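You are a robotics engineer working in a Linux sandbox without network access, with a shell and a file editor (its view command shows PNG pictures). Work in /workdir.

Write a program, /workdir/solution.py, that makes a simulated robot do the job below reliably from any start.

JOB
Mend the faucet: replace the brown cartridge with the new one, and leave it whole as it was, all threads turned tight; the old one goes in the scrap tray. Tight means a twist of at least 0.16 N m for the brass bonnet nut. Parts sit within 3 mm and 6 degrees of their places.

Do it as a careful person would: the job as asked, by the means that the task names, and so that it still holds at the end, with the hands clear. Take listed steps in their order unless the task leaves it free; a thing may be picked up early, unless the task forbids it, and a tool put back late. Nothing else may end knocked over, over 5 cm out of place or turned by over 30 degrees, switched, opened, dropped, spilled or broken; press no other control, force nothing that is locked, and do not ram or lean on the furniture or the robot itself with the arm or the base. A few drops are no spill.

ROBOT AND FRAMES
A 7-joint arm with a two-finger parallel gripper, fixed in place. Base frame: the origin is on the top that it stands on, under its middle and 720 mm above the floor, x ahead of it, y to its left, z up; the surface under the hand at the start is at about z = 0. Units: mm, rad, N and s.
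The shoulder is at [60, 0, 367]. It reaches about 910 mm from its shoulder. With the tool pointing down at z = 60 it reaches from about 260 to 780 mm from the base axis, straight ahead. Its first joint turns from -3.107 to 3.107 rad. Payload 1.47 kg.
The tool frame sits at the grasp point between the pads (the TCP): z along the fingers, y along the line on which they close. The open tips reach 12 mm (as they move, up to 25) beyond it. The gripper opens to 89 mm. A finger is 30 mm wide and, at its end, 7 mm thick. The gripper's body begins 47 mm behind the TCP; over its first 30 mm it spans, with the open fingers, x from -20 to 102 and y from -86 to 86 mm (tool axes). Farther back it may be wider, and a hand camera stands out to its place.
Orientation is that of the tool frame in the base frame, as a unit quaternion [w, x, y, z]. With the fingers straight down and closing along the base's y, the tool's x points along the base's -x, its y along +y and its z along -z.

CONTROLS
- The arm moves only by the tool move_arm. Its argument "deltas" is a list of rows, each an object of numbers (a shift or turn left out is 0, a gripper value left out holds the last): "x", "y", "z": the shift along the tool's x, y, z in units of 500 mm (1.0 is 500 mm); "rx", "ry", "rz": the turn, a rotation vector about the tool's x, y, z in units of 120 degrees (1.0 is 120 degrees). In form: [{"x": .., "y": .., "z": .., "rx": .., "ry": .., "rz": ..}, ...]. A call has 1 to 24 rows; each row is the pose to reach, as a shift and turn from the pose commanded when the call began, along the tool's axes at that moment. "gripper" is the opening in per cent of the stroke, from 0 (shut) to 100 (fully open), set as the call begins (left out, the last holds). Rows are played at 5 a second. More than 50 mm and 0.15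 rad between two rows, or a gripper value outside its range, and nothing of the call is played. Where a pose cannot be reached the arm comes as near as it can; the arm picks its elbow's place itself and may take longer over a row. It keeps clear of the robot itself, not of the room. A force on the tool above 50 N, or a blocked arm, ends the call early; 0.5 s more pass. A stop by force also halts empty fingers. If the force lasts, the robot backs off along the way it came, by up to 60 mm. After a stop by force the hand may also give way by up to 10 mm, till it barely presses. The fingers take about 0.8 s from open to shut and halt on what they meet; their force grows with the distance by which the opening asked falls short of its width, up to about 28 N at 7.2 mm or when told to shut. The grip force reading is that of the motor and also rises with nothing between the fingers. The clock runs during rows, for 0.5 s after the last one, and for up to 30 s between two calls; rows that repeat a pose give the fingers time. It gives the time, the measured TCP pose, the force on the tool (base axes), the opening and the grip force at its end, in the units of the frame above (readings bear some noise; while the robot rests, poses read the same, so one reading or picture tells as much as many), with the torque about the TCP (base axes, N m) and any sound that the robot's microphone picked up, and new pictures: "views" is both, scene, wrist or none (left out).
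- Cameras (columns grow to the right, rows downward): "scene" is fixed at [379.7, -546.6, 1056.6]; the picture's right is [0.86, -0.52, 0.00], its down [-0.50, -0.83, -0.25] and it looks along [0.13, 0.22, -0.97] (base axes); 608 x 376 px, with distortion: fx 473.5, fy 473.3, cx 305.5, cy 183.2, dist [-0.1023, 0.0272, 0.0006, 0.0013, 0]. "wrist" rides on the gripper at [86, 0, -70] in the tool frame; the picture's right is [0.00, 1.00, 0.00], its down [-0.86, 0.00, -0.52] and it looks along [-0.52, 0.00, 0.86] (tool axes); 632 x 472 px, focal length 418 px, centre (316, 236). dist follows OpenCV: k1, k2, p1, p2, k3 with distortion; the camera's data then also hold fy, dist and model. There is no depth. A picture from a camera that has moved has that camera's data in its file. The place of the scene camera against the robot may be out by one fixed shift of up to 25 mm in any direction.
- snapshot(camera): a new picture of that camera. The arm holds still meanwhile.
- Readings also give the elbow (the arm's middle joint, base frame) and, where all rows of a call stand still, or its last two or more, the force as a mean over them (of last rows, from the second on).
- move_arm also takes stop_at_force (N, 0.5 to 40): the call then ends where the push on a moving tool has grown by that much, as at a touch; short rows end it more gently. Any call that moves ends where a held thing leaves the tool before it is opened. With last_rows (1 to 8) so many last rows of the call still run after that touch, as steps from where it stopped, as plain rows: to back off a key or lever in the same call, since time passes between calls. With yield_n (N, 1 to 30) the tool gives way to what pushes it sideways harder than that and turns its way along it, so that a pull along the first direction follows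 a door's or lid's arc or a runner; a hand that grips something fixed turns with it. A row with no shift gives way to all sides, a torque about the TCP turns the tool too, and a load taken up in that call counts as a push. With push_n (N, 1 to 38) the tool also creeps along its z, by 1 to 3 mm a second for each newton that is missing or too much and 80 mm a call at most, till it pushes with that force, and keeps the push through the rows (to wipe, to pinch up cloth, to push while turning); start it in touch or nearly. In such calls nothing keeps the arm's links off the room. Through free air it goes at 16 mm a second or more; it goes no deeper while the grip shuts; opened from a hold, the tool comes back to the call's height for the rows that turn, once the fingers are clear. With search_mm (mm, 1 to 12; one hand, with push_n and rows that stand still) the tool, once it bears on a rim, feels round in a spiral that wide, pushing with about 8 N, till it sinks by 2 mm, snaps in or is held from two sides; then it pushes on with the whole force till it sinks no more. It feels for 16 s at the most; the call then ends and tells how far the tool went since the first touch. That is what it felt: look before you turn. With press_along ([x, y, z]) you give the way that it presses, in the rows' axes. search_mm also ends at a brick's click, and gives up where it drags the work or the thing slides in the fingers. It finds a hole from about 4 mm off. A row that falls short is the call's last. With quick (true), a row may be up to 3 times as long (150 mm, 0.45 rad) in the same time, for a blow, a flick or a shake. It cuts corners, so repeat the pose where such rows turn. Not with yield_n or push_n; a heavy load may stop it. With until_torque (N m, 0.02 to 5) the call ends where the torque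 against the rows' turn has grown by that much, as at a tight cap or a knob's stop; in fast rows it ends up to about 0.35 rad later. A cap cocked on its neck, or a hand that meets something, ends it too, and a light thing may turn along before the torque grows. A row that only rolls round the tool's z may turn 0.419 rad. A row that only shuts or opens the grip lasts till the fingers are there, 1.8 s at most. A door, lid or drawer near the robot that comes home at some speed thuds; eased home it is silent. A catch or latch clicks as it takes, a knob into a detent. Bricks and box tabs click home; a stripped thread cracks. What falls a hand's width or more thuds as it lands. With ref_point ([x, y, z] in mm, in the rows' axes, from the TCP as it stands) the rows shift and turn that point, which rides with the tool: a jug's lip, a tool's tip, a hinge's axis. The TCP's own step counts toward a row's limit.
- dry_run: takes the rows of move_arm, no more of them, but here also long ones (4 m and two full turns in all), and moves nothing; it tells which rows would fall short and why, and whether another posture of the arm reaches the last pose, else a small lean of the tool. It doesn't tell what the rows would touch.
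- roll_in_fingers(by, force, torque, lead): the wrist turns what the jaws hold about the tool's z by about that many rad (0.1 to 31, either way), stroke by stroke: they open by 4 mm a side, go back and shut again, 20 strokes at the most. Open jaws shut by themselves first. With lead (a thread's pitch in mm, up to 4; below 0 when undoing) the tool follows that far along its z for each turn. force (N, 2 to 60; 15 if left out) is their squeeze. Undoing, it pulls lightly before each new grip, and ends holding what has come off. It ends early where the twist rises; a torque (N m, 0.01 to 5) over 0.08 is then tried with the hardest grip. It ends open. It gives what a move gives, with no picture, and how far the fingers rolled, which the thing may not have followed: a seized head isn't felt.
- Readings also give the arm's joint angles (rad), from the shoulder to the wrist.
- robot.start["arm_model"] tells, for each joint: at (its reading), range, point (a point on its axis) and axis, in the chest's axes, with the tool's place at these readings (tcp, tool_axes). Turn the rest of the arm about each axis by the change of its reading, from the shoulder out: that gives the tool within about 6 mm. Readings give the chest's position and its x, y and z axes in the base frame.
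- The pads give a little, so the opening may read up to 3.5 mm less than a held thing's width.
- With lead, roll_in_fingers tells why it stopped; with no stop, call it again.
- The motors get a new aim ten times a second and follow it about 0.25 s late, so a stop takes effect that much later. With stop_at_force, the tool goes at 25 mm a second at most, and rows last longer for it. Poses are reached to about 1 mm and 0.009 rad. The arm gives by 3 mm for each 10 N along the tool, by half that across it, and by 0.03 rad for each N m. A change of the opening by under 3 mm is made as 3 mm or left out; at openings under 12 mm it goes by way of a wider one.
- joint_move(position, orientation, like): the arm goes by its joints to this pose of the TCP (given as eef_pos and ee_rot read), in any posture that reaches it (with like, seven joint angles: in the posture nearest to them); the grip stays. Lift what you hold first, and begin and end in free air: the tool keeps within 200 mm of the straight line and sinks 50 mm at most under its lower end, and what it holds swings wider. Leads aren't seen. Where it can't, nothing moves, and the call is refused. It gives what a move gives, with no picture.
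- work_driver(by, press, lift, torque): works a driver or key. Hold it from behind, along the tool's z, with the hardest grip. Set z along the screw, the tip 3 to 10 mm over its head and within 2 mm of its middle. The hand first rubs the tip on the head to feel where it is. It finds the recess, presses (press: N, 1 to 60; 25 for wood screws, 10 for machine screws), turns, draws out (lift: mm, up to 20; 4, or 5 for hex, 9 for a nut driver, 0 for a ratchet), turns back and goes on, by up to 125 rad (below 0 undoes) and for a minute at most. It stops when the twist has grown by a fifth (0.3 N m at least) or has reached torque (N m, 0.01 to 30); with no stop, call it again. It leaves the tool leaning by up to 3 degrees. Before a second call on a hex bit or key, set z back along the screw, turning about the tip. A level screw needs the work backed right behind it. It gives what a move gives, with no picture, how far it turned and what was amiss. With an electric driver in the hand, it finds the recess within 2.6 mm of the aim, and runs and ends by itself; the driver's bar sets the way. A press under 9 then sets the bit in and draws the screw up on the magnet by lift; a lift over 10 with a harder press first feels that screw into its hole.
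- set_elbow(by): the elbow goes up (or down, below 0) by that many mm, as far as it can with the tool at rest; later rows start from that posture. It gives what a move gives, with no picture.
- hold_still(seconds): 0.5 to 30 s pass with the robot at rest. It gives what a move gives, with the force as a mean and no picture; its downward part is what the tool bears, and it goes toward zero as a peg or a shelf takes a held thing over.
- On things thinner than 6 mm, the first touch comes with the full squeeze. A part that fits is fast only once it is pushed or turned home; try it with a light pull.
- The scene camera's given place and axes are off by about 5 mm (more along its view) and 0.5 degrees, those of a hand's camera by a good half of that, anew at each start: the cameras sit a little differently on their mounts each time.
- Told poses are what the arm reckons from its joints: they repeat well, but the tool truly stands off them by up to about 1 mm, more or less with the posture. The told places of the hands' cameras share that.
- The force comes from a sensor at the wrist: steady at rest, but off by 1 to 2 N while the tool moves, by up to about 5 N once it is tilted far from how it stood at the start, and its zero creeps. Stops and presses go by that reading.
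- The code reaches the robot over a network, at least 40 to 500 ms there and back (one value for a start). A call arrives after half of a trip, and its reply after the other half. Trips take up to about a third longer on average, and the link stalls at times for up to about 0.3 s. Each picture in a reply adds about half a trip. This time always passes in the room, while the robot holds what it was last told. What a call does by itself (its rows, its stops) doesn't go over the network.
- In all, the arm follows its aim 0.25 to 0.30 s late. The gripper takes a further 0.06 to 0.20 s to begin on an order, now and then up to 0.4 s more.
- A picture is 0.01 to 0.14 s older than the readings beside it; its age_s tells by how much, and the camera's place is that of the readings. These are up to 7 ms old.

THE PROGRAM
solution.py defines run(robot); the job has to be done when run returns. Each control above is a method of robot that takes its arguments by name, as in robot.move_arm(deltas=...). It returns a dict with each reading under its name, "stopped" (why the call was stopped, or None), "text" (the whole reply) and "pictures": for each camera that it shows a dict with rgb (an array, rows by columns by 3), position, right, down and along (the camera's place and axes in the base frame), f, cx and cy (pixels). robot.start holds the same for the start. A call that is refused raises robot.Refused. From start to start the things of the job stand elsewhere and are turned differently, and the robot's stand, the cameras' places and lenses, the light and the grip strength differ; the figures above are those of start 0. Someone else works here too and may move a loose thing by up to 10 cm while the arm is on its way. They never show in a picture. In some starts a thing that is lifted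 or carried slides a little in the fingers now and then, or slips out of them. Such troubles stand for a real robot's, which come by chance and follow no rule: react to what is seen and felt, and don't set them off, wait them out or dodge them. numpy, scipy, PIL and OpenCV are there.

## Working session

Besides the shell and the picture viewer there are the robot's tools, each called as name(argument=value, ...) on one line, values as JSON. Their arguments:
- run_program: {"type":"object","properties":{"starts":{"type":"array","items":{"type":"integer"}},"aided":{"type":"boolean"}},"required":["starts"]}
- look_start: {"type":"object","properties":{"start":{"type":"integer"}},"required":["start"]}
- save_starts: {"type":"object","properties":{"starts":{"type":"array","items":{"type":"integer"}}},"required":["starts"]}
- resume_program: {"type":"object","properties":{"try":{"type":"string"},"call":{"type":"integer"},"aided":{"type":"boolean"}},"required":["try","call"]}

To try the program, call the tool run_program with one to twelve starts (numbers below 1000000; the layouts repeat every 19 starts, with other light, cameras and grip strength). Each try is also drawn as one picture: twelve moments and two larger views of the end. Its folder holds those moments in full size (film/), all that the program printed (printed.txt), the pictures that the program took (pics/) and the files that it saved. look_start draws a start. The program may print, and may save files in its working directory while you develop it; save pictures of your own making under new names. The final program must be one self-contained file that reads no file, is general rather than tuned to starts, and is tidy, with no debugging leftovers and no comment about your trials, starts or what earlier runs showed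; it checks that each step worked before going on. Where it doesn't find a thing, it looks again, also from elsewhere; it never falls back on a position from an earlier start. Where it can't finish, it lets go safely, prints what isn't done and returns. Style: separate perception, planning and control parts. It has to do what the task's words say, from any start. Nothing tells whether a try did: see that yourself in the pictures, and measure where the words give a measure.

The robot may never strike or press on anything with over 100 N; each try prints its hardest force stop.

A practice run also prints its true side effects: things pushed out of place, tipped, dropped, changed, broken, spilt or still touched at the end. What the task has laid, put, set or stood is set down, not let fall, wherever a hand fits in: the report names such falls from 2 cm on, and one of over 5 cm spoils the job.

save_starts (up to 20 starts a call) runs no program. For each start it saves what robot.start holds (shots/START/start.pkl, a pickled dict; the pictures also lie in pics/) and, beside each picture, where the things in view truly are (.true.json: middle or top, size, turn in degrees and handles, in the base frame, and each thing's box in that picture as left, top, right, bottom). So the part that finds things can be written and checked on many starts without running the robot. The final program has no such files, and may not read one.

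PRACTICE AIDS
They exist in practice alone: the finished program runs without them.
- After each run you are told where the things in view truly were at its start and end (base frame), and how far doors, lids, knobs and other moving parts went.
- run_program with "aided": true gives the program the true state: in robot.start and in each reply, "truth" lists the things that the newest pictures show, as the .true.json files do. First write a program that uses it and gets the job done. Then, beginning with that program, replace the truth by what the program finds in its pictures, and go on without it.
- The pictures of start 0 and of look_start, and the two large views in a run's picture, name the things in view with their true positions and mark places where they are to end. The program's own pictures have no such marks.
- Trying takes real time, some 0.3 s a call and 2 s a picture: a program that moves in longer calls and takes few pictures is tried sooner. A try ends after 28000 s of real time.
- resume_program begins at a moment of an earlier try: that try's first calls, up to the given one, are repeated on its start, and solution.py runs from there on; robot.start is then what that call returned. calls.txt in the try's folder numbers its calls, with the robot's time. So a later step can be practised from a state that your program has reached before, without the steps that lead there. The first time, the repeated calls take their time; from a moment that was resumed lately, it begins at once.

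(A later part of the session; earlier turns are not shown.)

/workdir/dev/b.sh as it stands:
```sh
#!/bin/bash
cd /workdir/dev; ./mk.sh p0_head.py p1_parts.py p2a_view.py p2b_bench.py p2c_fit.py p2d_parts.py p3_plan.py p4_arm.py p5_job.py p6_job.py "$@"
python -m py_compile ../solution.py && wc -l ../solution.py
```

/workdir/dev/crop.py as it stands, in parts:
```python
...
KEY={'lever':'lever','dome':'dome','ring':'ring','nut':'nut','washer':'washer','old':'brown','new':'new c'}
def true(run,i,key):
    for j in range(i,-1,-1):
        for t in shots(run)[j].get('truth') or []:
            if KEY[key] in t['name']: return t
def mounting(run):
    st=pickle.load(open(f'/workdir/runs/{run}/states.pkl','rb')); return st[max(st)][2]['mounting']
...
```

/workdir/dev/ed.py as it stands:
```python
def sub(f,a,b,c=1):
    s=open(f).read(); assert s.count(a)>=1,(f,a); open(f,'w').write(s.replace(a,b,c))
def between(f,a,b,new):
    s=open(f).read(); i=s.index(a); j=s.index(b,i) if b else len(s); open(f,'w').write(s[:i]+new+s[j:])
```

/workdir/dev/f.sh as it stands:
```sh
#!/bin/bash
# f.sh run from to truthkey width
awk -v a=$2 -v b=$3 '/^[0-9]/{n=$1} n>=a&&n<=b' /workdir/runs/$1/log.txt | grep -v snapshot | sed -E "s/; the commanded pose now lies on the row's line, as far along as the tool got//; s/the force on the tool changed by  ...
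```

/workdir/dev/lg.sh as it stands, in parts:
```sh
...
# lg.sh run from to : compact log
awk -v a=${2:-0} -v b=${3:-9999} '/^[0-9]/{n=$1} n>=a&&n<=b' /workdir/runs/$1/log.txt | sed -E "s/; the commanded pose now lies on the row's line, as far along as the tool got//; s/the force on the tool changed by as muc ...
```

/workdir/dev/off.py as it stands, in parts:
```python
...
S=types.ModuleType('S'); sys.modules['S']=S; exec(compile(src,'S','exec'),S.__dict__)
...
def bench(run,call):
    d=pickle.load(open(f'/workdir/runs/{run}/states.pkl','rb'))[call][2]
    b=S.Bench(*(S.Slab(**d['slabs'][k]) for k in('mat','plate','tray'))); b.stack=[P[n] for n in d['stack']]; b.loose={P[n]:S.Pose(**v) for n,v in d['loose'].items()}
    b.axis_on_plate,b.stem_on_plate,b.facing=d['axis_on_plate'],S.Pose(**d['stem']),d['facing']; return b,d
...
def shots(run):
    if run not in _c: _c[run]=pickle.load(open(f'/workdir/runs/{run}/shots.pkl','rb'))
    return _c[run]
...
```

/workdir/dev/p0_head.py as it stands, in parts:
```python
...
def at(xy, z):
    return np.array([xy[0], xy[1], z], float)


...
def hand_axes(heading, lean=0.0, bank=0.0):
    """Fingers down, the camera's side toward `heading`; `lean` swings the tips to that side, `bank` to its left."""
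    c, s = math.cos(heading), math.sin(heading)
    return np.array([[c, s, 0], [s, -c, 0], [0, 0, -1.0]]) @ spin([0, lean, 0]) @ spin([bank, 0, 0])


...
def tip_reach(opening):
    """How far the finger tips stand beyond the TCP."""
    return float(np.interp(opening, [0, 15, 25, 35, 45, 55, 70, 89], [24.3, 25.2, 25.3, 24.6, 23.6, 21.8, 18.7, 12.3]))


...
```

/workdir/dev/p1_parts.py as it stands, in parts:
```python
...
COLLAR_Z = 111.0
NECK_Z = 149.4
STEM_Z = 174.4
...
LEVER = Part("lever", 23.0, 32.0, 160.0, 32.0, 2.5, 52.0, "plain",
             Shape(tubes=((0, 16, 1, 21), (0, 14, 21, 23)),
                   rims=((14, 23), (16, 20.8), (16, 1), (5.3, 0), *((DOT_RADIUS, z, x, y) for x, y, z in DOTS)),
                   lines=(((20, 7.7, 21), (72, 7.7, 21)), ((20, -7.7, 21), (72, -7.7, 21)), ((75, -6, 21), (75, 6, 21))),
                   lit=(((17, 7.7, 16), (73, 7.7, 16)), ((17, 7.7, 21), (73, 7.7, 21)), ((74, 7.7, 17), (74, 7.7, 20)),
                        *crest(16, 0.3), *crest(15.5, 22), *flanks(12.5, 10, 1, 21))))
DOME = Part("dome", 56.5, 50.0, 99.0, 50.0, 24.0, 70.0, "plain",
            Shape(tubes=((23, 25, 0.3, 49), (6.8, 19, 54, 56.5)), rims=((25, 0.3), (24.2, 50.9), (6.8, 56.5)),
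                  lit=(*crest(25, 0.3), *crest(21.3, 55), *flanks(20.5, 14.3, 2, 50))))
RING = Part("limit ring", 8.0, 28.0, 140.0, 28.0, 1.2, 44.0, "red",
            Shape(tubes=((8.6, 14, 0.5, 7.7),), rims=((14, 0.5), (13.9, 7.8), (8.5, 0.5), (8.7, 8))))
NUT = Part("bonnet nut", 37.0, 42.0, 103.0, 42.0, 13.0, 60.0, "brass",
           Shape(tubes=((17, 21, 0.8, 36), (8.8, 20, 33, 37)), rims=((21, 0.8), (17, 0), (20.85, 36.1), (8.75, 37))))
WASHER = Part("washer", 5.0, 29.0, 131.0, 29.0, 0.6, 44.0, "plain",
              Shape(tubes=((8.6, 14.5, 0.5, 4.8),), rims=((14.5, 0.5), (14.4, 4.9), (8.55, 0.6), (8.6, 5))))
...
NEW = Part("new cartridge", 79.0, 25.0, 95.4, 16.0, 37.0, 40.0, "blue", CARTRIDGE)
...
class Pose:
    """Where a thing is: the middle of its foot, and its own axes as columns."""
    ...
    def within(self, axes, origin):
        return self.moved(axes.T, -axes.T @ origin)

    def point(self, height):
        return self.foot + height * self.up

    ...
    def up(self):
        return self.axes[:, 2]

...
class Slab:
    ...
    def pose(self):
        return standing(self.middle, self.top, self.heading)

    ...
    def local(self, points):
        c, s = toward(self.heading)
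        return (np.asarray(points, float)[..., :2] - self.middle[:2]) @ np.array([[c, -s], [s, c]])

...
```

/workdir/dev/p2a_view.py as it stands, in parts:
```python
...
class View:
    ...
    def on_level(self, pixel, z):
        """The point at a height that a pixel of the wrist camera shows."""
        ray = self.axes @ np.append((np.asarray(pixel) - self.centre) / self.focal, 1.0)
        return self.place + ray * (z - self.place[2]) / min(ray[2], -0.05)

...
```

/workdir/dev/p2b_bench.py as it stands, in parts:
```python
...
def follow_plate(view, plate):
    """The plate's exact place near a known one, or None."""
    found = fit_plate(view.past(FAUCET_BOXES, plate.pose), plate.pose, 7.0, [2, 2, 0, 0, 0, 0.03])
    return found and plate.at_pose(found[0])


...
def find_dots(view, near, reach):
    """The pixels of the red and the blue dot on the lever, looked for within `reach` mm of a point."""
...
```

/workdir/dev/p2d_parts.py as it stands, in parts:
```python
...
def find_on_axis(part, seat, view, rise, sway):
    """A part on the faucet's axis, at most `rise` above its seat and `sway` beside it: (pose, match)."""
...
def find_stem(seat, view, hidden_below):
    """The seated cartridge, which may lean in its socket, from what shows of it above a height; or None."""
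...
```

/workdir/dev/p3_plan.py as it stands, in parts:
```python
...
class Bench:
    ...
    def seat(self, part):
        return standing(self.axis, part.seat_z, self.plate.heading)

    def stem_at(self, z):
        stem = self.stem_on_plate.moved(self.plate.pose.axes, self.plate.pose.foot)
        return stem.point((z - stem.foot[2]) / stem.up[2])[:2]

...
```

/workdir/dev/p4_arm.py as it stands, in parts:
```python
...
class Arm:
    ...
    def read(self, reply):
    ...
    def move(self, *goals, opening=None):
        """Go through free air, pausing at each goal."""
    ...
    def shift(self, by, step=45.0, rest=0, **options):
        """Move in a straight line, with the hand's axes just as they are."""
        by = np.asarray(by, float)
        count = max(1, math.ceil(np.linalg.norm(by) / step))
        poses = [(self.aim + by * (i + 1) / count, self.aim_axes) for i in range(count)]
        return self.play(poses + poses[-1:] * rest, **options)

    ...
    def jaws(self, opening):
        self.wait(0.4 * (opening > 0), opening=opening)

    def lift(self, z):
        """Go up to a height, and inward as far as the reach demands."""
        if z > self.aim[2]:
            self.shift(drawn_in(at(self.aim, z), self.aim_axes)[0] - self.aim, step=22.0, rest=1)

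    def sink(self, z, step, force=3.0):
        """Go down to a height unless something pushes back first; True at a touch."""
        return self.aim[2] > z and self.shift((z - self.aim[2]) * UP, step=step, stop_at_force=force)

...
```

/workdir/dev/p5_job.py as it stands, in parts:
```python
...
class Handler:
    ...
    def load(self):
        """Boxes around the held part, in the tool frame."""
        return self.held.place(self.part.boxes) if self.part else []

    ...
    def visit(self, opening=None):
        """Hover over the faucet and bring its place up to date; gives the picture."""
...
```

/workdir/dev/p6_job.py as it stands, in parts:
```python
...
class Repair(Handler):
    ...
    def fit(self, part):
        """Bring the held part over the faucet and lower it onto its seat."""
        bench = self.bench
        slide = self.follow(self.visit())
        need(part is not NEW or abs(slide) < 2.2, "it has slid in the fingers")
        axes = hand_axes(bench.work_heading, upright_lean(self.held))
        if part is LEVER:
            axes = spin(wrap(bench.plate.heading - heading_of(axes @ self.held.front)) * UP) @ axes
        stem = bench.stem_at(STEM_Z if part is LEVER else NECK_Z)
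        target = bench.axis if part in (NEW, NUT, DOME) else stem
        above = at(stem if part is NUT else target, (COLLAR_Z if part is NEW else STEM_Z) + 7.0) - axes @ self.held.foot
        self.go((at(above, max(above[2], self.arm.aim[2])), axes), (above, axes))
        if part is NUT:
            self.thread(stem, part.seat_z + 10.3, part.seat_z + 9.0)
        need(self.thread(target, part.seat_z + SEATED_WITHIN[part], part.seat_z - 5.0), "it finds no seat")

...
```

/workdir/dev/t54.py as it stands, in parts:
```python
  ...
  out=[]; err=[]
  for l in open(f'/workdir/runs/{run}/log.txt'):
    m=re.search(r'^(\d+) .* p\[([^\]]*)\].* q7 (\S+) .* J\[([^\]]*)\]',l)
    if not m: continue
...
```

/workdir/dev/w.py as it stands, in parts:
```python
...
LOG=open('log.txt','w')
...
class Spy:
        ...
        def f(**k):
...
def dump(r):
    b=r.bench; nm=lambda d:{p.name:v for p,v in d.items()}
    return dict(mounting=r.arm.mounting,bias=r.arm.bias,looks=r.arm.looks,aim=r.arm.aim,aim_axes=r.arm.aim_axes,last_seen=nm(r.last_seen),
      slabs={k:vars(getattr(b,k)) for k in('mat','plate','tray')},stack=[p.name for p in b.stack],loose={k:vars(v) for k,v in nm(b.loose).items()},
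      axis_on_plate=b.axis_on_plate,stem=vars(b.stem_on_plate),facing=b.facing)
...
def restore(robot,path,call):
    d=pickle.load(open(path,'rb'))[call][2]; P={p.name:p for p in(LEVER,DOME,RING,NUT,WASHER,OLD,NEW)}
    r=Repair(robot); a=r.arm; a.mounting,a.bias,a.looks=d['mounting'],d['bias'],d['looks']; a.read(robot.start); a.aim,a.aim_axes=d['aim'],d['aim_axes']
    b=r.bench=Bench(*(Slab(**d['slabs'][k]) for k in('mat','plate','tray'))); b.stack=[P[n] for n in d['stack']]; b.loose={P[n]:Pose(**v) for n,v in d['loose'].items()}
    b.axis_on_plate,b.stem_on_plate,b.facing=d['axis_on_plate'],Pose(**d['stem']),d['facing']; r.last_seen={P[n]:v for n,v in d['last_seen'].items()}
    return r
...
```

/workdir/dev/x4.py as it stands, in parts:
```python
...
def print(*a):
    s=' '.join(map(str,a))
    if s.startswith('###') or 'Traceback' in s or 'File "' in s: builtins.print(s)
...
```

run_program(starts=[4,6,7,10,13], aided=true)

```text
start 4: the program ran to its end; ended at 677 s after 280 calls; force stops 0; side effects: none; picture: runs/038_start4/film.png
truly, at the start (base frame, mm): faucet body middle [351.0, -327.0, 62.0], turned -38.0 degrees; new cartridge middle [745.0, -180.0, 52.0], turned -22.0 degrees; chrome faucet lever middle [350.0, -329.0, 169.0], turned -38.0 degrees; chrome dome cover middle [368.0, -306.0, 127.0], turned -38.0 degrees; scrap tray top [738.0, -354.0, 16.0], turned 47.0 degrees; leaflet middle [465.0, -29.0, 133.0], turned 1.0 degrees
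truly, at the end (base frame, mm): faucet body middle [351.0, -327.0, 62.0], turned -38.0 degrees; chrome faucet lever middle [349.0, -330.0, 169.0], turned -40.0 degrees; chrome dome cover middle [369.0, -306.0, 127.0], turned -38.0 degrees; brown cartridge middle [741.0, -356.0, 56.0], turned 61.0 degrees; scrap tray top [738.0, -354.0, 16.0], turned 47.0 degrees; scrap tray middle [738.0, -354.0, 25.0], turned 47.0 degrees; faucet parts board middle [470.0, -293.0, 6.0], turned 0.0 degrees
The faucet is mended.

start 6: the program ran to its end; ended at 776 s after 328 calls; force stops 0; side effects: none; picture: runs/038_start6/film.png
truly, at the start (base frame, mm): faucet body middle [43.0, -405.0, 62.0], turned -42.0 degrees; new cartridge middle [323.0, -740.0, 52.0], turned 90.0 degrees; chrome faucet lever middle [41.0, -406.0, 169.0], turned -42.0 degrees; chrome dome cover middle [61.0, -385.0, 127.0], turned -42.0 degrees; scrap tray top [209.0, -488.0, 16.0], turned 150.0 degrees
truly, at the end (base frame, mm): faucet body middle [43.0, -405.0, 62.0], turned -42.0 degrees; chrome faucet lever middle [41.0, -408.0, 169.0], turned -42.0 degrees; chrome dome cover middle [62.0, -385.0, 127.0], turned -36.0 degrees; brown cartridge middle [209.0, -492.0, 56.0], turned 17.0 degrees; scrap tray top [210.0, -488.0, 16.0], turned 150.0 degrees; leaflet middle [320.0, -345.0, 133.0], turned -45.0 degrees; scrap tray middle [210.0, -488.0, 25.0], turned 150.0 degrees; faucet parts board middle [125.0, -540.0, 6.0], turned -45.0 degrees
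bonnet nut: stopped in row 5: the held thing left the tool; the commanded pose is now the measured one
The faucet is mended.

start 7: the program ran to its end; ended at 620 s after 268 calls; force stops 0; side effects: none; picture: runs/038_start7/film.png
truly, at the start (base frame, mm): faucet body middle [66.0, -453.0, 62.0], turned -48.0 degrees; new cartridge middle [374.0, -607.0, 52.0], turned -32.0 degrees; chrome faucet lever middle [65.0, -454.0, 169.0], turned -48.0 degrees; chrome dome cover middle [87.0, -434.0, 127.0], turned -48.0 degrees; scrap tray top [220.0, -603.0, 16.0], turned 93.0 degrees
truly, at the end (base frame, mm): faucet body middle [66.0, -453.0, 62.0], turned -48.0 degrees; chrome faucet lever middle [65.0, -455.0, 169.0], turned -48.0 degrees; chrome dome cover middle [87.0, -434.0, 127.0], turned -48.0 degrees; brown cartridge middle [222.0, -598.0, 56.0], turned 15.0 degrees; scrap tray top [220.0, -603.0, 16.0], turned 93.0 degrees; scrap tray middle [220.0, -603.0, 25.0], turned 93.0 degrees; leaflet middle [295.0, -337.0, 133.0], turned -45.0 degrees; faucet parts board middle [90.0, -504.0, 6.0], turned -45.0 degrees
The faucet is mended.

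start 10: the program ran to its end; ended at 692 s after 280 calls; force stops 0; side effects: none; picture: runs/038_start10/film.png
truly, at the start (base frame, mm): faucet body middle [57.0, -446.0, 62.0], turned -54.0 degrees; new cartridge middle [408.0, -719.0, 52.0], turned 165.0 degrees; chrome faucet lever middle [56.0, -447.0, 169.0], turned -55.0 degrees; chrome dome cover middle [80.0, -430.0, 127.0], turned -54.0 degrees; scrap tray top [198.0, -599.0, 16.0], turned 89.0 degrees; faucet parts board middle [116.0, -533.0, 6.0], turned -46.0 degrees
truly, at the end (base frame, mm): faucet body middle [58.0, -446.0, 62.0], turned -54.0 degrees; chrome faucet lever middle [56.0, -448.0, 169.0], turned -54.0 degrees; chrome dome cover middle [80.0, -430.0, 127.0], turned -53.0 degrees; brown cartridge middle [198.0, -598.0, 56.0], turned 13.0 degrees; scrap tray top [198.0, -599.0, 16.0], turned 89.0 degrees; scrap tray middle [198.0, -599.0, 25.0], turned 89.0 degrees; faucet parts board middle [116.0, -533.0, 6.0], turned -46.0 degrees; leaflet middle [320.0, -345.0, 133.0], turned -45.0 degrees
The faucet is mended.

start 13: the program ran to its end; ended at 796 s after 299 calls; force stops 0; side effects: none; picture: runs/038_start13/film.png
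truly, at the start (base frame, mm): faucet body middle [426.0, -329.0, 62.0], turned -25.0 degrees; new cartridge middle [768.0, -213.0, 52.0], turned -122.0 degrees; chrome faucet lever middle [425.0, -331.0, 169.0], turned -25.0 degrees; chrome dome cover middle [438.0, -304.0, 127.0], turned -25.0 degrees; scrap tray top [674.0, -364.0, 16.0], turned -64.0 degrees
truly, at the end (base frame, mm): faucet body middle [426.0, -330.0, 62.0], turned -25.0 degrees; chrome faucet lever middle [425.0, -333.0, 170.0], turned -25.0 degrees; chrome dome cover middle [438.0, -305.0, 127.0], turned -25.0 degrees; brown cartridge middle [664.0, -358.0, 56.0], turned 59.0 degrees; scrap tray top [674.0, -364.0, 16.0], turned -64.0 degrees; scrap tray middle [674.0, -364.0, 25.0], turned -64.0 degrees; faucet parts board middle [451.0, -299.0, 6.0], turned 0.0 degrees; leaflet middle [488.0, -27.0, 133.0], turned 1.0 degrees
The faucet is mended.
```

```bash
cd /workdir/dev; for k in 4 6 7 10 13; do echo "== $k joins $(grep -c ' join0' ../runs/038_start$k/log.txt) leant $(grep -c leant ../runs/038_start$k/log.txt) pull $(grep -c follows_pull ../runs/038_start$k/log.txt)"; grep MISHAP ../runs/038_start$k/log.txt | cut -c1-100; done; cat > t55.py <<'E'
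from crop import *
import re
for run in sys.argv[1:]:
    first,last={},{}
    for s in shots(run):
        for t in s.get('truth') or []:
            for k,v in KEY.items():
                if v in t['name'] and 'centre' in t: first.setdefault(k,t); last[k]=t
    q=np.array([eval(m[1]) for m in re.finditer(r' J\[([^\]]*)\]',open(f'/workdir/runs/{run}/log.txt').read())])
    print(run,'|q3| %.2f q6min %.2f'%(np.abs(q[:,2]).max(),q[:,5].min()),' '.join(f"{k}:dy{(last[k]['yaw']-first[k]['yaw']+180)%360-180:.0f}/t{last[k]['tilt']}/d{np.linalg.norm(np.subtract(last[k]['centre'],first[k]['centre'])):.1f}" for k in('lever','dome','ring','nut','washer') if k in first))
E
python t55.py 038_start{4,6,7,10,13} 030_start{1,16,17,18}
```

```text
== 4 joins 6 leant 0 pull 6
== 6 joins 0 leant 0 pull 13
!!! MISHAP ('stopped in row 5: the held thing left the tool; the commanded pose is now the measured 
== 7 joins 0 leant 0 pull 6
== 10 joins 0 leant 0 pull 6
== 13 joins 0 leant 0 pull 14
038_start4 |q3| 2.09 q6min 0.23 lever:dy-2/t5/d1.4 dome:dy0/t0/d1.0 ring:dy0/t0/d1.0 nut:dy-150/t0/d1.0 washer:dy0/t0/d2.0
038_start6 |q3| 1.33 q6min 0.23 lever:dy0/t4/d2.0 dome:dy6/t0/d1.0 ring:dy0/t0/d1.0 nut:dy-26/t0/d1.0 washer:dy1/t0/d2.2
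038_start7 |q3| 1.27 q6min 0.11 lever:dy0/t5/d1.0 dome:dy0/t0/d0.0 ring:dy0/t0/d0.0 nut:dy-39/t0/d0.0 washer:dy1/t0/d1.0
038_start10 |q3| 0.96 q6min 0.08 lever:dy1/t5/d1.0 dome:dy1/t0/d0.0 ring:dy1/t0/d1.0 nut:dy167/t0/d0.0 washer:dy0/t0/d1.0
038_start13 |q3| 1.06 q6min 0.07 lever:dy0/t4/d2.2 dome:dy0/t0/d1.0 ring:dy0/t0/d2.0 nut:dy-130/t0/d0.0 washer:dy0/t0/d1.0Traceback (most recent call last):
  File "/workdir/dev/t55.py", line 10, in <module>
    print(run,'|q3| %.2f q6min %.2f'%(np.abs(q[:,2]).max(),q[:,5].min()),' '.join(f"{k}:dy{(last[k]['yaw']-first[k]['yaw']+180)%360-180:.0f}/t{last[k]['tilt']}/d{np.linalg.norm(np.subtract(last[k]['centre'],first[k]['centre'])):.1f}" for k in('lever','dome','ring','nut','washer') if k in first))
                                             ~^^^^^
IndexError: too many indices for array: array is 1-dimensional, but 2 were indexed
```

```bash
cd /workdir/dev; cat > t56.py <<'E'
from crop import *
for run in sys.argv[1:]:
    seq={}
    for s in shots(run):
        for t in s.get('truth') or []:
            for k,v in KEY.items():
                if v in t['name'] and 'centre' in t: seq.setdefault(k,[]).append((tuple(t['centre']),t['tilt']))
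    ax=np.array(seq['dome'][0][0]); f=lambda e:f"{(np.array(e[0])-[ax[0],ax[1],0]).astype(int).tolist()}t{e[1]}"
    print(run,' | '.join(f"{k} {f(seq[k][0])}>{f(seq[k][-1])}" for k in('lever','ring','nut','washer')),'| old',f(seq['old'][0]),'new',f(seq['new'][-1]))
E
python t56.py 038_start{4,6,7,10,13} 030_start{1,16,17,18}; python - <<'E'
import json,glob
d=json.load(open(sorted(glob.glob('/workdir/shots/1/pics/*wrist.true.json')+glob.glob('/workdir/shots/1/pics/*scene.true.json'))[0]))
print(json.dumps(d)[:1800])
E
```

```text
038_start4 lever [-18, -23, 169]t5>[-19, -24, 169]t5 | ring [0, 0, 144]t0>[1, 0, 144]t0 | nut [0, 0, 122]t0>[1, 0, 122]t0 | washer [0, 1, 134]t0>[0, -1, 134]t0 | old [1, 1, 135]t0 new [0, -1, 135]t1
038_start6 lever [-20, -21, 169]t5>[-20, -23, 169]t4 | ring [0, 0, 144]t0>[0, -1, 144]t0 | nut [0, 0, 122]t0>[1, 0, 122]t0 | washer [1, 1, 134]t1>[0, -1, 134]t0 | old [1, 1, 135]t0 new [0, -1, 135]t1
038_start7 lever [-22, -20, 169]t5>[-22, -21, 169]t5 | ring [0, 0, 144]t0>[0, 0, 144]t0 | nut [0, 0, 122]t0>[0, 0, 122]t0 | washer [0, 0, 134]t0>[0, -1, 134]t0 | old [0, 0, 135]t0 new [0, -1, 135]t0
038_start10 lever [-24, -17, 169]t5>[-24, -18, 169]t5 | ring [0, 0, 144]t0>[-1, 0, 144]t0 | nut [0, 0, 122]t0>[0, 0, 122]t0 | washer [0, 0, 134]t0>[0, -1, 134]t0 | old [0, 0, 135]t0 new [0, -1, 135]t0
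038_start13 lever [-13, -27, 169]t5>[-13, -29, 170]t4 | ring [0, 0, 144]t0>[0, -2, 144]t0 | nut [0, 0, 122]t0>[0, 0, 122]t0 | washer [0, 0, 134]t0>[0, -1, 134]t0 | old [0, 0, 135]t0 new [0, -2, 135]t1
030_start1 lever [6, -29, 169]t5>[6, -31, 170]t4 | ring [0, 0, 144]t0>[1, -1, 144]t0 | nut [0, 0, 122]t0>[0, 0, 122]t0 | washer [0, 0, 134]t0>[1, -2, 134]t0 | old [0, 0, 135]t0 new [1, -1, 135]t1
030_start16 lever [-26, -14, 169]t5>[-27, -15, 170]t3 | ring [0, 0, 144]t0>[-1, -1, 144]t0 | nut [0, 0, 122]t0>[0, 0, 122]t0 | washer [0, 0, 134]t0>[-1, -1, 134]t0 | old [0, 0, 135]t0 new [0, -1, 135]t0
030_start17 lever [-15, -26, 169]t5>[-16, -27, 170]t4 | ring [0, 0, 144]t0>[-1, -1, 144]t0 | nut [0, 0, 122]t0>[0, 0, 122]t0 | washer [0, 1, 134]t1>[-1, -1, 134]t0 | old [0, 1, 135]t1 new [-1, -1, 135]t1
030_start18 lever [20, 21, 169]t5>[22, 22, 170]t4 | ring [0, 0, 144]t0>[1, 0, 144]t0 | nut [0, 0, 122]t0>[0, 0, 122]t0 | washer [0, -1, 134]t0>[1, 0, 134]t0 | old [0, -1, 135]t0 new [1, 0, 135]t0
{"time_s": 0.0, "things": [{"name": "faucet body", "centre": [218.0, -298.0, 62.0], "size": [150.0, 185.0, 99.0], "yaw": 12.0, "tilt": 0, "foot_top_z": [12.0, 111.0], "box": [238, 169, 301, 210]}, {"name": "new cartridge", "centre": [742.0, -166.0, 52.0], "size": [25.0, 25.0, 79.0], "yaw": 132.0, "tilt": 0, "foot_top_z": [12.0, 91.0], "box": [415, 255, 426, 280]}, {"name": "chrome faucet lever", "centre": [218.0, -300.0, 169.0], "size": [32.0, 91.0, 23.0], "yaw": 12.0, "tilt": 5, "foot_top_z": [154.0, 185.0], "box": [248, 143, 273, 161]}, {"name": "chrome dome cover", "centre": [212.0, -271.0, 127.0], "size": [50.0, 50.0, 56.0], "yaw": 12.0, "tilt": 0, "foot_top_z": [99.0, 156.0], "box": [259, 151, 277, 174]}, {"name": "scrap tray", "top": [588.0, -371.0, 16.0], "size": [120.0, 90.0], "yaw":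 151.0}]}
```

View /workdir/runs/038_start6/film.png

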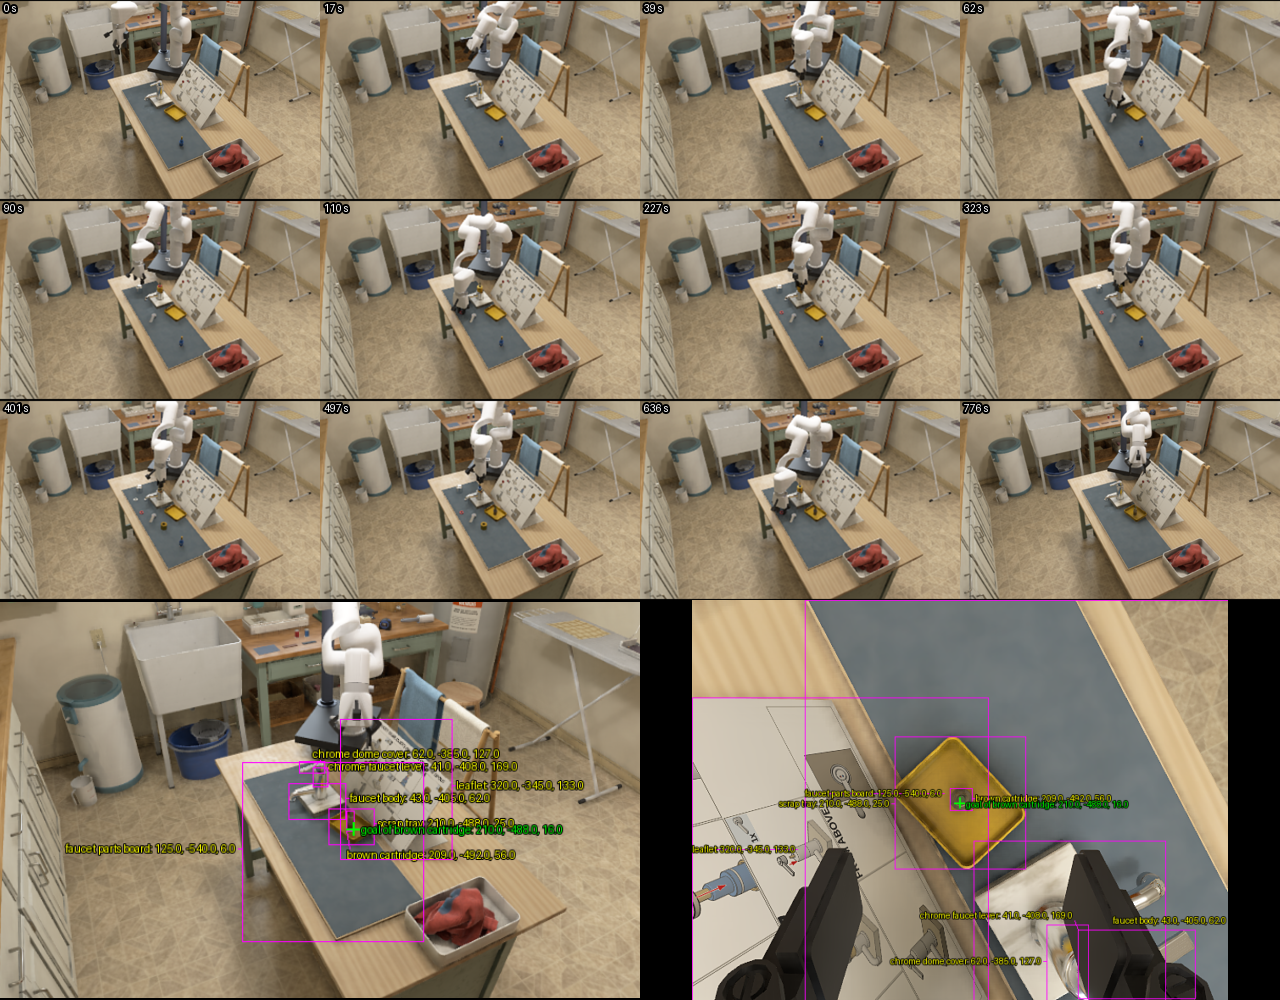

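```bash
cd /workdir/dev; cat > t57.py <<'E'
from crop import *
for run in sys.argv[1:]:
    st=pickle.load(open(f'/workdir/runs/{run}/states.pkl','rb')); out=[]
    for c in sorted(st):
        if st[c][0] in('install','check_tray') and st[c][1]!='new cartridge':
            s=S.Pose(**st[c][2]['stem']); p=s.point((174-s.foot[2])/s.up[2]); out.append(f"{p[0]:.1f},{p[1]:.1f}")
    print(run,'axis',st[c][2]['axis_on_plate'],'facing %.1f'%st[c][2]['facing'],'stem top before washer,nut,ring,dome,lever:',' | '.join(out[:5]))
E
python t57.py 038_start{4,6,7,10,13} 030_start{1,16,17,18}; n=$(grep -m1 -n "new cartridge/install.fit" ../runs/038_start13/log.txt | cut -d: -f2 | cut -d' ' -f1); ./f.sh 038_start13 $((n-8)) $((n+30)) "new" 190 | sed -E 's/new cartridge\/install.//; s/ J\[[^]]*\]//; s/ E[0-9]+//; s/q7 [-0-9.]+//'
```

```text
038_start4 axis [-0.43  0.29] facing 0.0 stem top before washer,nut,ring,dome,lever: 0.6,1.0 | 0.8,1.0 | 1.3,1.1 | 0.9,1.2 | 1.2,0.9
038_start6 axis [0.3 0.1] facing 0.0 stem top before washer,nut,ring,dome,lever: 1.8,0.9 | 2.1,0.9 | 1.4,0.6 | 1.5,0.7 | 1.8,0.9
038_start7 axis [-0.02  0.33] facing 0.0 stem top before washer,nut,ring,dome,lever: 1.3,1.3 | 1.5,1.6 | 0.9,1.0 | 0.5,1.2 | 0.9,1.2
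038_start10 axis [-0.07 -0.01] facing 0.0 stem top before washer,nut,ring,dome,lever: 1.2,1.1 | 1.1,1.1 | 1.0,0.7 | 0.8,0.7 | 1.1,0.8
038_start13 axis [-0.06 -0.23] facing 0.0 stem top before washer,nut,ring,dome,lever: 1.2,0.9 | 1.0,0.7 | 1.0,0.9 | 1.0,0.9 | 1.1,0.8
030_start1 axis [0.69 0.02] facing 0.0 stem top before washer,nut,ring,dome,lever: 1.6,0.8 | 2.1,0.7 | 1.8,0.5 | 1.9,0.7 | 1.9,0.4
030_start16 axis [0.67 0.1 ] facing 0.0 stem top before washer,nut,ring,dome,lever: 1.3,1.3 | 1.6,1.3 | 2.1,1.0 | 2.1,1.0 | 2.1,0.9
030_start17 axis [0.01 0.09] facing 0.0 stem top before washer,nut,ring,dome,lever: 1.6,0.1 | 2.2,-0.1 | 1.7,0.0 | 1.6,0.0 | 2.0,-0.0
030_start18 axis [-0.19  0.  ] facing 0.0 stem top before washer,nut,ring,dome,lever: 0.9,-0.4 | 1.4,-0.4 | 1.5,-0.4 | 1.4,-0.5 | 1.6,-0.2
   T new [678, -226, 52] y-126.0 t0 
 > find_resting(new cartridge, Pose([678.16 -226.22 12.25] h-20.2 up[0.18 0.12 57.3 ]), False) = Pose([678.56 -226.31 12.25] h-20.2 up[0.18 0.12 57.3 ]) [0.1s]
 > choose_grip = Grip([678.68 -226.23 74.46] [-0.35 0. ] True) [0.1s]
161 take_up.pick.cross.go move6 {'gripper': 45.05} p[679.3, -225.7, 128.6] F[-0.6, 0.1, -0.6] w40.5  Z[-0, 0]  
   T new [678, -226, 52] y-126.0 t0 
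 > find_resting(new cartridge, Pose([678.56 -226.31 12.25] h-20.2 up[0.18 0.12 57.3 ]), False) = Pose([677.56 -226.98 12.25] h-20.2 up[0.18 0.12 57.3 ]) [0.1s]
163 take_up.pick.close_on.go move2 p[678.2, -226.3, 128.8] F[-0.5, 0.1, -0.7] w40.5  Z[-0, -0.1]  
164 take_up.pick.close_on move12 sf5.0 p[678.3, -226.4, 74] F[-0.7, 0.1, -0.9] w40.5  Z[-0, -0.1]  
165 take_up.pick.close_on move1 {'gripper': 0.0} p[678.3, -226.4, 74.6] F[0.1, 0.8, 0.8] w15.5  Z[-0.1, -0.1]  
   T new [679, -226, 52] y-125.0 t1 
 > centre_in_hand(new cartridge, Pose([677.75 -226.65 11.85] h-20.1 up[-0. -0.05 57.3 ])) = (Pose([677.38 -226.59 11.85] h-20.1 up[-0. -0.05 57.3 ]), 0.68) [0.1s]
167 take_up.pick.rise move6 p[677.7, -227.1, 167.3] F[-0.3, 0.4, -1.2] w15.5  Z[-0, 0]  
168 fit.visit.cross.go move16 p[437.8, -305, 236.3] F[-0.4, 0.4, -1.1] w15.5  Z[-0.1, -0.1]  
   T new [438, -305, 214] y140.0 t1 
 > follow_plate(Slab([438.04 -305.26] h-114.72)) = Slab([437.8 -304.95] h-114.71) [0.1s]
 > follow_in_hand(new cartridge, Pose([438.1 -304.52 173.65] h-114.4 up[-0.09 -0.2 57.31])) = (Pose([438.1 -304.52 173.65] h-114.4 up[-0.09 -0.2 57.31]), 0.67) [0.1s]
170 fit.go move5 p[438.3, -305.7, 180.3] F[-0.5, 0.4, -1.2] w15.5  Z[0.2, 0.1]  
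171 fit.thread move14 sf7.0 p[439.1, -304.9, 169.3] F[-0.4, 0.4, -0.2] w15.5  Z[0.3, 0]  ["stopped in row 8: touch"
172 press_cartridge move3 p[439.1, -305, 169.3] F[-0.4, 2.5, 2] w15.5  Z[0.3, 0]  
173 press_cartridge move3 p[439.1, -305, 169.2] F[-0.8, 1.7, 4.8] w15.5  Z[0.3, 0]  
174 press_cartridge move3 p[439.1, -305, 169.2] F[-2.5, 3.1, 8.9] w15.5  Z[0.1, 0.1]  
175 press_cartridge move3 p[439.1, -305, 169.1] F[-3.2, 3.4, 10.7] w15.5  Z[0.3, 0]  
176 press_cartridge move3 p[438.9, -304.7, 169] F[-1.8, 2, 12.7] w15.5  Z[-0.1, 0.4]  
177 press_cartridge move3 p[438.6, -305, 168.3] F[-1.8, 2, 13.5] w15.5  Z[-0.1, 0.4]  
178 press_cartridge move3 p[438.7, -304.6, 167.1] F[-1.9, 1.9, 13.5] w15.5  Z[-0.1, 0.4]  
179 press_cartridge move3 p[438.4, -304.6, 165.1] F[-0.6, 1.3, 13.3] w15.5  Z[-0.3, 0.5]  
180 press_cartridge move3 p[438.7, -304.4, 164] F[-0.7, 0.3, 12.8] w15.5  Z[-0.3, 0.6]  
181 press_cartridge move3 p[438.7, -304.5, 163.6] F[-1.8, 2.4, 16.7] w15.5  Z[-0.2, 0.5]  
182 press_cartridge move3 p[438.7, -304.3, 163.5] F[-1.7, 1.1, 18.2] w15.5  Z[-0.3, 0.7]  
183 press_cartridge move3 p[438.8, -304.4, 162.5] F[-2, 1.3, 19.2] w15.5  Z[-0.3, 0.7]  
184 press_cartridge move3 p[438.4, -304.2, 161.3] F[-0.8, 0.6, 18.6] w15.5  Z[-0.5, 0.8]  
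185 press_cartridge move3 p[438.7, -304.3, 159.5] F[-1.4, 1.1, 19.1] w15.5  Z[-0.4, 0.7]  
186 press_cartridge move3 p[438.5, -304.1, 157.8] F[-0.8, 0.6, 18.7] w15.5  Z[-0.5, 0.8]  
187 press_cartridge move3 p[438.7, -304.1, 156.8] F[-1, 1, 20] w15.5  Z[-0.5, 0.8]  
188 press_cartridge move3 p[438.9, -304.2, 156.7] F[-2.2, 2.1, 23.7] w15.5  Z[-0.4, 0.7]  
189 press_cartridge move7 p[439.1, -304.4, 156.9] F[-0.1, 0.1, -0.3] w15.5  Z[0.1, 0.3]  
190 release move3 {'gripper': 45.05} p[439.1, -304.4, 156.9] F[-0.5, 0.3, -0.9] w40.5  Z[0.1, 0.3]  
191 rise move4 p[438.7, -304.2, 209] F[-0.6, 0.3, -1.1] w40.5  Z[0.1, 0.3]  
192 inspect.visit.cross.go move4 {'gripper': 67.57} p[438, -305, 236.1] F[-0.5, 0.3, -0.7] w60.3  Z[-0, -0.2]  
   T new [438, -305, 135] y140.0 t0 
 > follow_plate(Slab([438.04 -305.26] h-114.72)) = Slab([437.71 -305.18] h-114.71) [0.1s]
 > find_on_axis(new cartridge, Pose([437.52 -305.03 95.4 ] h-114.7 up[0. 0. 57.3]), 0.00, 4.00) = (Pose([437.88 -305.54 95.4 ] h-114.7 up[0. 0. 57.3]), 0.77) [0.1s]
 > find_stem(Pose([437.52 -305.03 95.4 ] h-114.7 up[0. 0. 57.3]), 113.00) = Pose([437.75 -304.52 95.4 ] h-114.7 up[0.13 -1.07 57.29]) [0.0s]
 > choose_grip = Grip([182.43 -405.38 37.74] [-1.28 0. ] True) [0.1s]
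194 washer/install.take_up.pick.cross.go move11 {'gripper': 49.55} p[182.6, -405, 125.5] F[-0.7, 0.2, -0.7] w44.4  Z[-0.1, -0.2]  
   T new [438, -305, 135] y140.0 t0 
 > find_resting(washer, Pose([182.43 -405.38 12.12] h-73.4 up[0. 0.12 57.3 ]), False) = Pose([182.58 -405.16 12.12] h-73.4 up[0. 0.12 57.3 ]) [0.1s]
196 washer/install.take_up.pick.close_on move19 sf5.0 p[183, -405.4, 37.7] F[-0.4, 0.1, -0.6] w44.4  Z[-0.3, -0.2]  
197 washer/install.take_up.pick.close_on move1 {'gripper': 0.0} p[182.9, -405.5, 37.8] F[-0.3, 0, -0.8] w28.8  Z[-0.3, -0.2]  
   T new [438, -305, 135] y140.0 t0 
 > centre_in_hand(washer, Pose([182.54 -404.98 12.31] h-73.0 up[0.06 0.07 57.3 ])) = (Pose([182.55 -405.21 12.31] h-73.0 up[0.06 0.07 57.3 ]), 0.72) [0.1s]
```

```bash
cd /workdir/dev; python - <<'E'
import pickle
for r in ('038_start13','038_start6'):
    st=pickle.load(open(f'/workdir/runs/{r}/states.pkl','rb')); print(r,[(c,v[:2]) for c,v in st.items() if v[0]=='install'][:3])
E
cat > x7.py <<'E'


def run(robot):
    spy=Spy(robot); r=restore(spy,'/workdir/runs/038_start13/states.pkl',193); a,b=r.arm,r.bench
    def measure(tag):
        view=r.visit(NUT.opening); s=find_stem(b.seat(NEW),view,COLLAR_Z+2); b.stem_on_plate=s.within(b.plate.pose.axes,b.plate.pose.foot)
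        t=[(t['centre'],t['tilt']) for t in spy.shots[-1]['truth'] if 'new c' in t['name']]
        print(tag,'top',b.plate.local(b.stem_at(174))-b.axis_on_plate,'foot',b.plate.local(b.stem_at(103))-b.axis_on_plate,'plate',b.plate.middle,t)
    measure('first')
    for gain in (0.0,1.0,1.3,1.3):
        z=163.0; axes=hand_axes(b.work_heading); now=b.stem_at(z)
        a.move((at(now,215),axes),opening=24.0); a.sink(z+tip_reach(8.4)-4,4.8); a.jaws(0.0); f0=a.force.copy()
        a.shift(at(gain*(b.axis-now),0),rest=3); print('   w',a.opening,'F',f0,a.force); a.jaws(24.0); a.lift(220)
        measure(f'gain {gain}')
    LOG.flush()
E
python - <<'E'
import pickle,numpy as np
st=pickle.load(open('/workdir/runs/038_start13/states.pkl','rb'))
s=open('/workdir/dev/x7.py').read()
def conv(x):
    if isinstance(x,np.ndarray): return f'np.array({x.tolist()})'
    if isinstance(x,dict): return '{'+','.join(f'{k!r}:{conv(v)}' for k,v in x.items())+'}'
    if isinstance(x,np.floating): return repr(float(x))
    return repr(x)
open('/workdir/dev/x7s.py','w').write(f"\npickle.dump({{193:(0,0,{conv(st[193][2])})}},open('st0.pkl','wb'))\n"+s.replace('/workdir/runs/038_start13/states.pkl','st0.pkl'))
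E
./b.sh w.py x7s.py
```

```text
038_start13 [(146, ('install', 'new cartridge')), (193, ('install', 'washer')), (208, ('install', 'bonnet nut'))]
038_start6 [(160, ('install', 'new cartridge')), (205, ('install', 'washer')), (221, ('install', 'bonnet nut'))]
2172 ../solution.py
```

resume_program(try="038_start13", call=193, aided=true)

```text
start 13: the program ran to its end; ended at 539 s after 33 calls; force stops 0; side effects: none; picture: runs/039_start13/film.png
truly, at the start (base frame, mm): faucet body middle [426.0, -329.0, 62.0], turned -25.0 degrees; new cartridge middle [768.0, -213.0, 52.0], turned -122.0 degrees; chrome faucet lever middle [425.0, -331.0, 169.0], turned -25.0 degrees; chrome dome cover middle [438.0, -304.0, 127.0], turned -25.0 degrees; scrap tray top [674.0, -364.0, 16.0], turned -64.0 degrees
truly, at the end (base frame, mm): faucet body middle [426.0, -329.0, 62.0], turned -25.0 degrees; new cartridge middle [438.0, -305.0, 135.0], turned 140.0 degrees; white thrust washer middle [183.0, -404.0, 15.0], turned 17.0 degrees; red limit ring middle [558.0, -406.0, 16.0], turned 51.0 degrees; chrome faucet lever middle [574.0, -196.0, 24.0], turned 91.0 degrees; brass bonnet nut middle [303.0, -195.0, 31.0], turned -80.0 degrees; chrome dome cover middle [258.0, -329.0, 40.0], turned 31.0 degrees; brown cartridge middle [664.0, -358.0, 56.0], turned 59.0 degrees; scrap tray top [674.0, -364.0, 16.0], turned -64.0 degrees; faucet parts board middle [451.0, -299.0, 6.0], turned 0.0 degrees; leaflet middle [488.0, -27.0, 133.0], turned 1.0 degrees; scrap tray middle [674.0, -364.0, 25.0], turned -64.0 degrees
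first top [0.65 0.76] foot [-0.48  0.08] plate [ 437.55 -305.25] [([438.0, -305.0, 135.0], 0)]
   w 8.8 F [0.04 0.04 0.61] [0.04 0.08 0.57]
gain 0.0 top [0.65 0.39] foot [-0.32  0.15] plate [ 437.75 -305.25] [([438.0, -305.0, 135.0], 0)]
   w 8.8 F [-0.24  0.19  0.4 ] [-0.24  0.19  0.5 ]
gain 1.0 top [0.51 0.41] foot [-0.47  0.13] plate [ 437.86 -305.36] [([438.0, -305.0, 135.0], 0)]
   w 8.8 F [-0.1   0.11  0.24] [-0.25  0.19  0.23]
gain 1.3 top [0.6 0.5] foot [-0.19 -0.03] plate [ 437.75 -305.19] [([438.0, -305.0, 135.0], 0)]
   w 8.8 F [-0.12  0.21  0.66] [ 1.97 -0.71  0.57]
gain 1.3 top [0.55 0.3 ] foot [-0.41  0.02] plate [ 437.66 -304.97] [([438.0, -305.0, 135.0], 0)]
```

```bash
cd /workdir/dev; cat > t58.py <<'E'
from crop import *
for run in sys.argv[1:]:
    st=pickle.load(open(f'/workdir/runs/{run}/states.pkl','rb')); sh=shots(run); out=[]
    I=[i for i,s in enumerate(sh) if s['tag'].startswith('lever/') and s['tag'].endswith('take_off.visit')][:1]+[i for i,s in enumerate(sh) if s['tag'].startswith('lever/') and s['tag'].endswith('inspect.visit')][-1:]
    for i,c in zip(I,(min(c for c in st if st[c][0]=='lay_aside'),max(st))):
        b,d=bench(run,c); v=view(run,i,mounting(run)); b.plate=S.follow_plate(v,b.plate)
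        dots=S.find_dots(v,S.at(b.plate.middle,S.DOTS_Z),15); m=np.mean([v.on_level(p,S.DOTS_Z) for p in dots],axis=0)
        p,sc=S.find_on_axis(S.LEVER,b.seat(S.LEVER),v,0,4); q=p.within(b.plate.pose.axes,b.plate.pose.foot)
        out.append((b.plate.local(m),q.point(11.5)[:2],q.front*57.3))
    print(run,'dots moved',out[1][0]-out[0][0],'hub moved',out[1][1]-out[0][1],'front',out[0][2][1:],out[1][2][1:])
E
python t58.py 038_start{4,6,7,10,13} 030_start{1,16,17,18}
```

```text
038_start4 dots moved [ 1.09 -0.04] hub moved [1.42 0.14] front [-0.11 -4.14] [-0.83 -4.16]
038_start6 dots moved [1.54 0.42] hub moved [1.45 0.44] front [ 0.08 -5.45] [-0.16 -4.81]
038_start7 dots moved [1.46 0.47] hub moved [1.17 0.46] front [ 0.21 -5.22] [ 0.48 -5.5 ]
038_start10 dots moved [0.83 0.77] hub moved [0.85 0.79] front [ 0.19 -5.24] [ 0.02 -5.57]
038_start13 dots moved [1.45 0.92] hub moved [1.55 0.92] front [ 0.07 -5.69] [-0.12 -5.07]
030_start1 dots moved [ 0.5  -0.16] hub moved [ 0.94 -0.35] front [ 0.15 -4.05] [-0.39 -4.2 ]
030_start16 dots moved [-0.36  0.56] hub moved [0.18 0.68] front [ 0.12 -5.77] [-0.21 -3.87]
030_start17 dots moved [ 1.02 -0.15] hub moved [ 1.3  -0.09] front [ 0.14 -4.81] [-0.04 -4.35]
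030_start18 dots moved [ 0.13 -0.12] hub moved [ 1.   -0.26] front [-0.38 -4.1 ] [-0.48 -2.74]
```

```bash
cd /workdir/dev; cat > /tmp/e.py <<'E'
from ed import *
sub('p6_job.py','''        stem = bench.stem_at(STEM_Z if part is LEVER else NECK_Z)
        target = bench.axis if part in (NEW, NUT, DOME) else stem
''','''        stem = bench.stem_at(NECK_Z)
        target = stem if part in (WASHER, RING) else (stem + bench.axis) / 2 if part is LEVER else bench.axis
''')
E
PYTHONPATH=. python /tmp/e.py; sed -i 's/target = stem if part in (WASHER, RING) else (stem + bench.axis) \/ 2 if part is LEVER else bench.axis/target = {WASHER: stem, RING: stem, LEVER: (bench.stem_at(STEM_Z) + bench.axis) \/ 2}.get(part, bench.axis)/' p6_job.py; grep -n "target = " p6_job.py; ./b.sh w.py st.py
```

```text
202:        target = {WASHER: stem, RING: stem, LEVER: (bench.stem_at(STEM_Z) + bench.axis) / 2}.get(part, bench.axis)
2194 ../solution.py
```

run_program(starts=[6,4,2], aided=true)

```text
start 6: the program ran to its end; ended at 935 s after 449 calls; force stops 0; side effects: none; picture: runs/040_start6/film.png
truly, at the start (base frame, mm): faucet body middle [43.0, -405.0, 62.0], turned -42.0 degrees; new cartridge middle [323.0, -740.0, 52.0], turned 90.0 degrees; chrome faucet lever middle [41.0, -406.0, 169.0], turned -42.0 degrees; chrome dome cover middle [61.0, -385.0, 127.0], turned -42.0 degrees; scrap tray top [209.0, -488.0, 16.0], turned 150.0 degrees
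truly, at the end (base frame, mm): faucet body middle [43.0, -405.0, 62.0], turned -42.0 degrees; chrome faucet lever middle [41.0, -407.0, 170.0], turned -43.0 degrees; chrome dome cover middle [61.0, -385.0, 127.0], turned -44.0 degrees; brown cartridge middle [209.0, -492.0, 56.0], turned 17.0 degrees; scrap tray top [209.0, -488.0, 16.0], turned 150.0 degrees; leaflet middle [320.0, -345.0, 133.0], turned -45.0 degrees; scrap tray middle [209.0, -488.0, 25.0], turned 150.0 degrees; faucet parts board middle [125.0, -540.0, 6.0], turned -45.0 degrees

start 4: the program ran to its end; ended at 1431 s after 685 calls; force stops 0; side effects: none; picture: runs/040_start4/film.png
truly, at the start (base frame, mm): faucet body middle [351.0, -327.0, 62.0], turned -38.0 degrees; new cartridge middle [745.0, -180.0, 52.0], turned -22.0 degrees; chrome faucet lever middle [350.0, -329.0, 169.0], turned -38.0 degrees; chrome dome cover middle [368.0, -306.0, 127.0], turned -38.0 degrees; scrap tray top [738.0, -354.0, 16.0], turned 47.0 degrees; leaflet middle [465.0, -29.0, 133.0], turned 1.0 degrees
truly, at the end (base frame, mm): faucet body middle [351.0, -327.0, 62.0], turned -38.0 degrees; chrome faucet lever middle [350.0, -330.0, 170.0], turned -38.0 degrees; chrome dome cover middle [369.0, -306.0, 127.0], turned -38.0 degrees; brown cartridge middle [743.0, -358.0, 56.0], turned 60.0 degrees; scrap tray top [738.0, -354.0, 16.0], turned 47.0 degrees; scrap tray middle [738.0, -354.0, 25.0], turned 47.0 degrees; faucet parts board middle [470.0, -293.0, 6.0], turned 0.0 degrees

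start 2: the program ran to its end; ended at 2031 s after 974 calls; force stops 0; side effects: fa worn was dropped, not set down; picture: runs/040_start2/film.png
truly, at the start (base frame, mm): faucet body middle [209.0, -315.0, 62.0], turned -17.0 degrees; new cartridge middle [779.0, -208.0, 52.0], turned -80.0 degrees; chrome faucet lever middle [208.0, -317.0, 169.0], turned -17.0 degrees; chrome dome cover middle [217.0, -288.0, 127.0], turned -17.0 degrees; scrap tray top [432.0, -206.0, 16.0], turned 2.0 degrees; leaflet middle [435.0, -28.0, 133.0], turned 0.0 degrees; white guest towel middle [384.0, 330.0, 176.0], its own corners [[275.0, 318.0, 60.0], [493.0, 320.0, 59.0], [494.0, 343.0, 88.0], [276.0, 340.0, 88.0]], 11% lying open; scrap tray middle [432.0, -206.0, 25.0], turned 2.0 degrees
truly, at the end (base frame, mm): faucet body middle [209.0, -314.0, 62.0], turned -17.0 degrees; white thrust washer middle [422.0, -347.0, 15.0], turned 64.0 degrees; chrome faucet lever middle [209.0, -317.0, 169.0], turned -17.0 degrees; chrome dome cover middle [217.0, -288.0, 127.0], turned -19.0 degrees; brown cartridge middle [378.0, -177.0, 36.0], turned 42.0 degrees; scrap tray top [423.0, -207.0, 16.0], turned 2.0 degrees; leaflet middle [435.0, -28.0, 133.0], turned 0.0 degrees; scrap tray middle [423.0, -207.0, 25.0], turned 2.0 degrees; faucet parts board middle [448.0, -315.0, 6.0], turned 0.0 degrees
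### FAILED install washer
```

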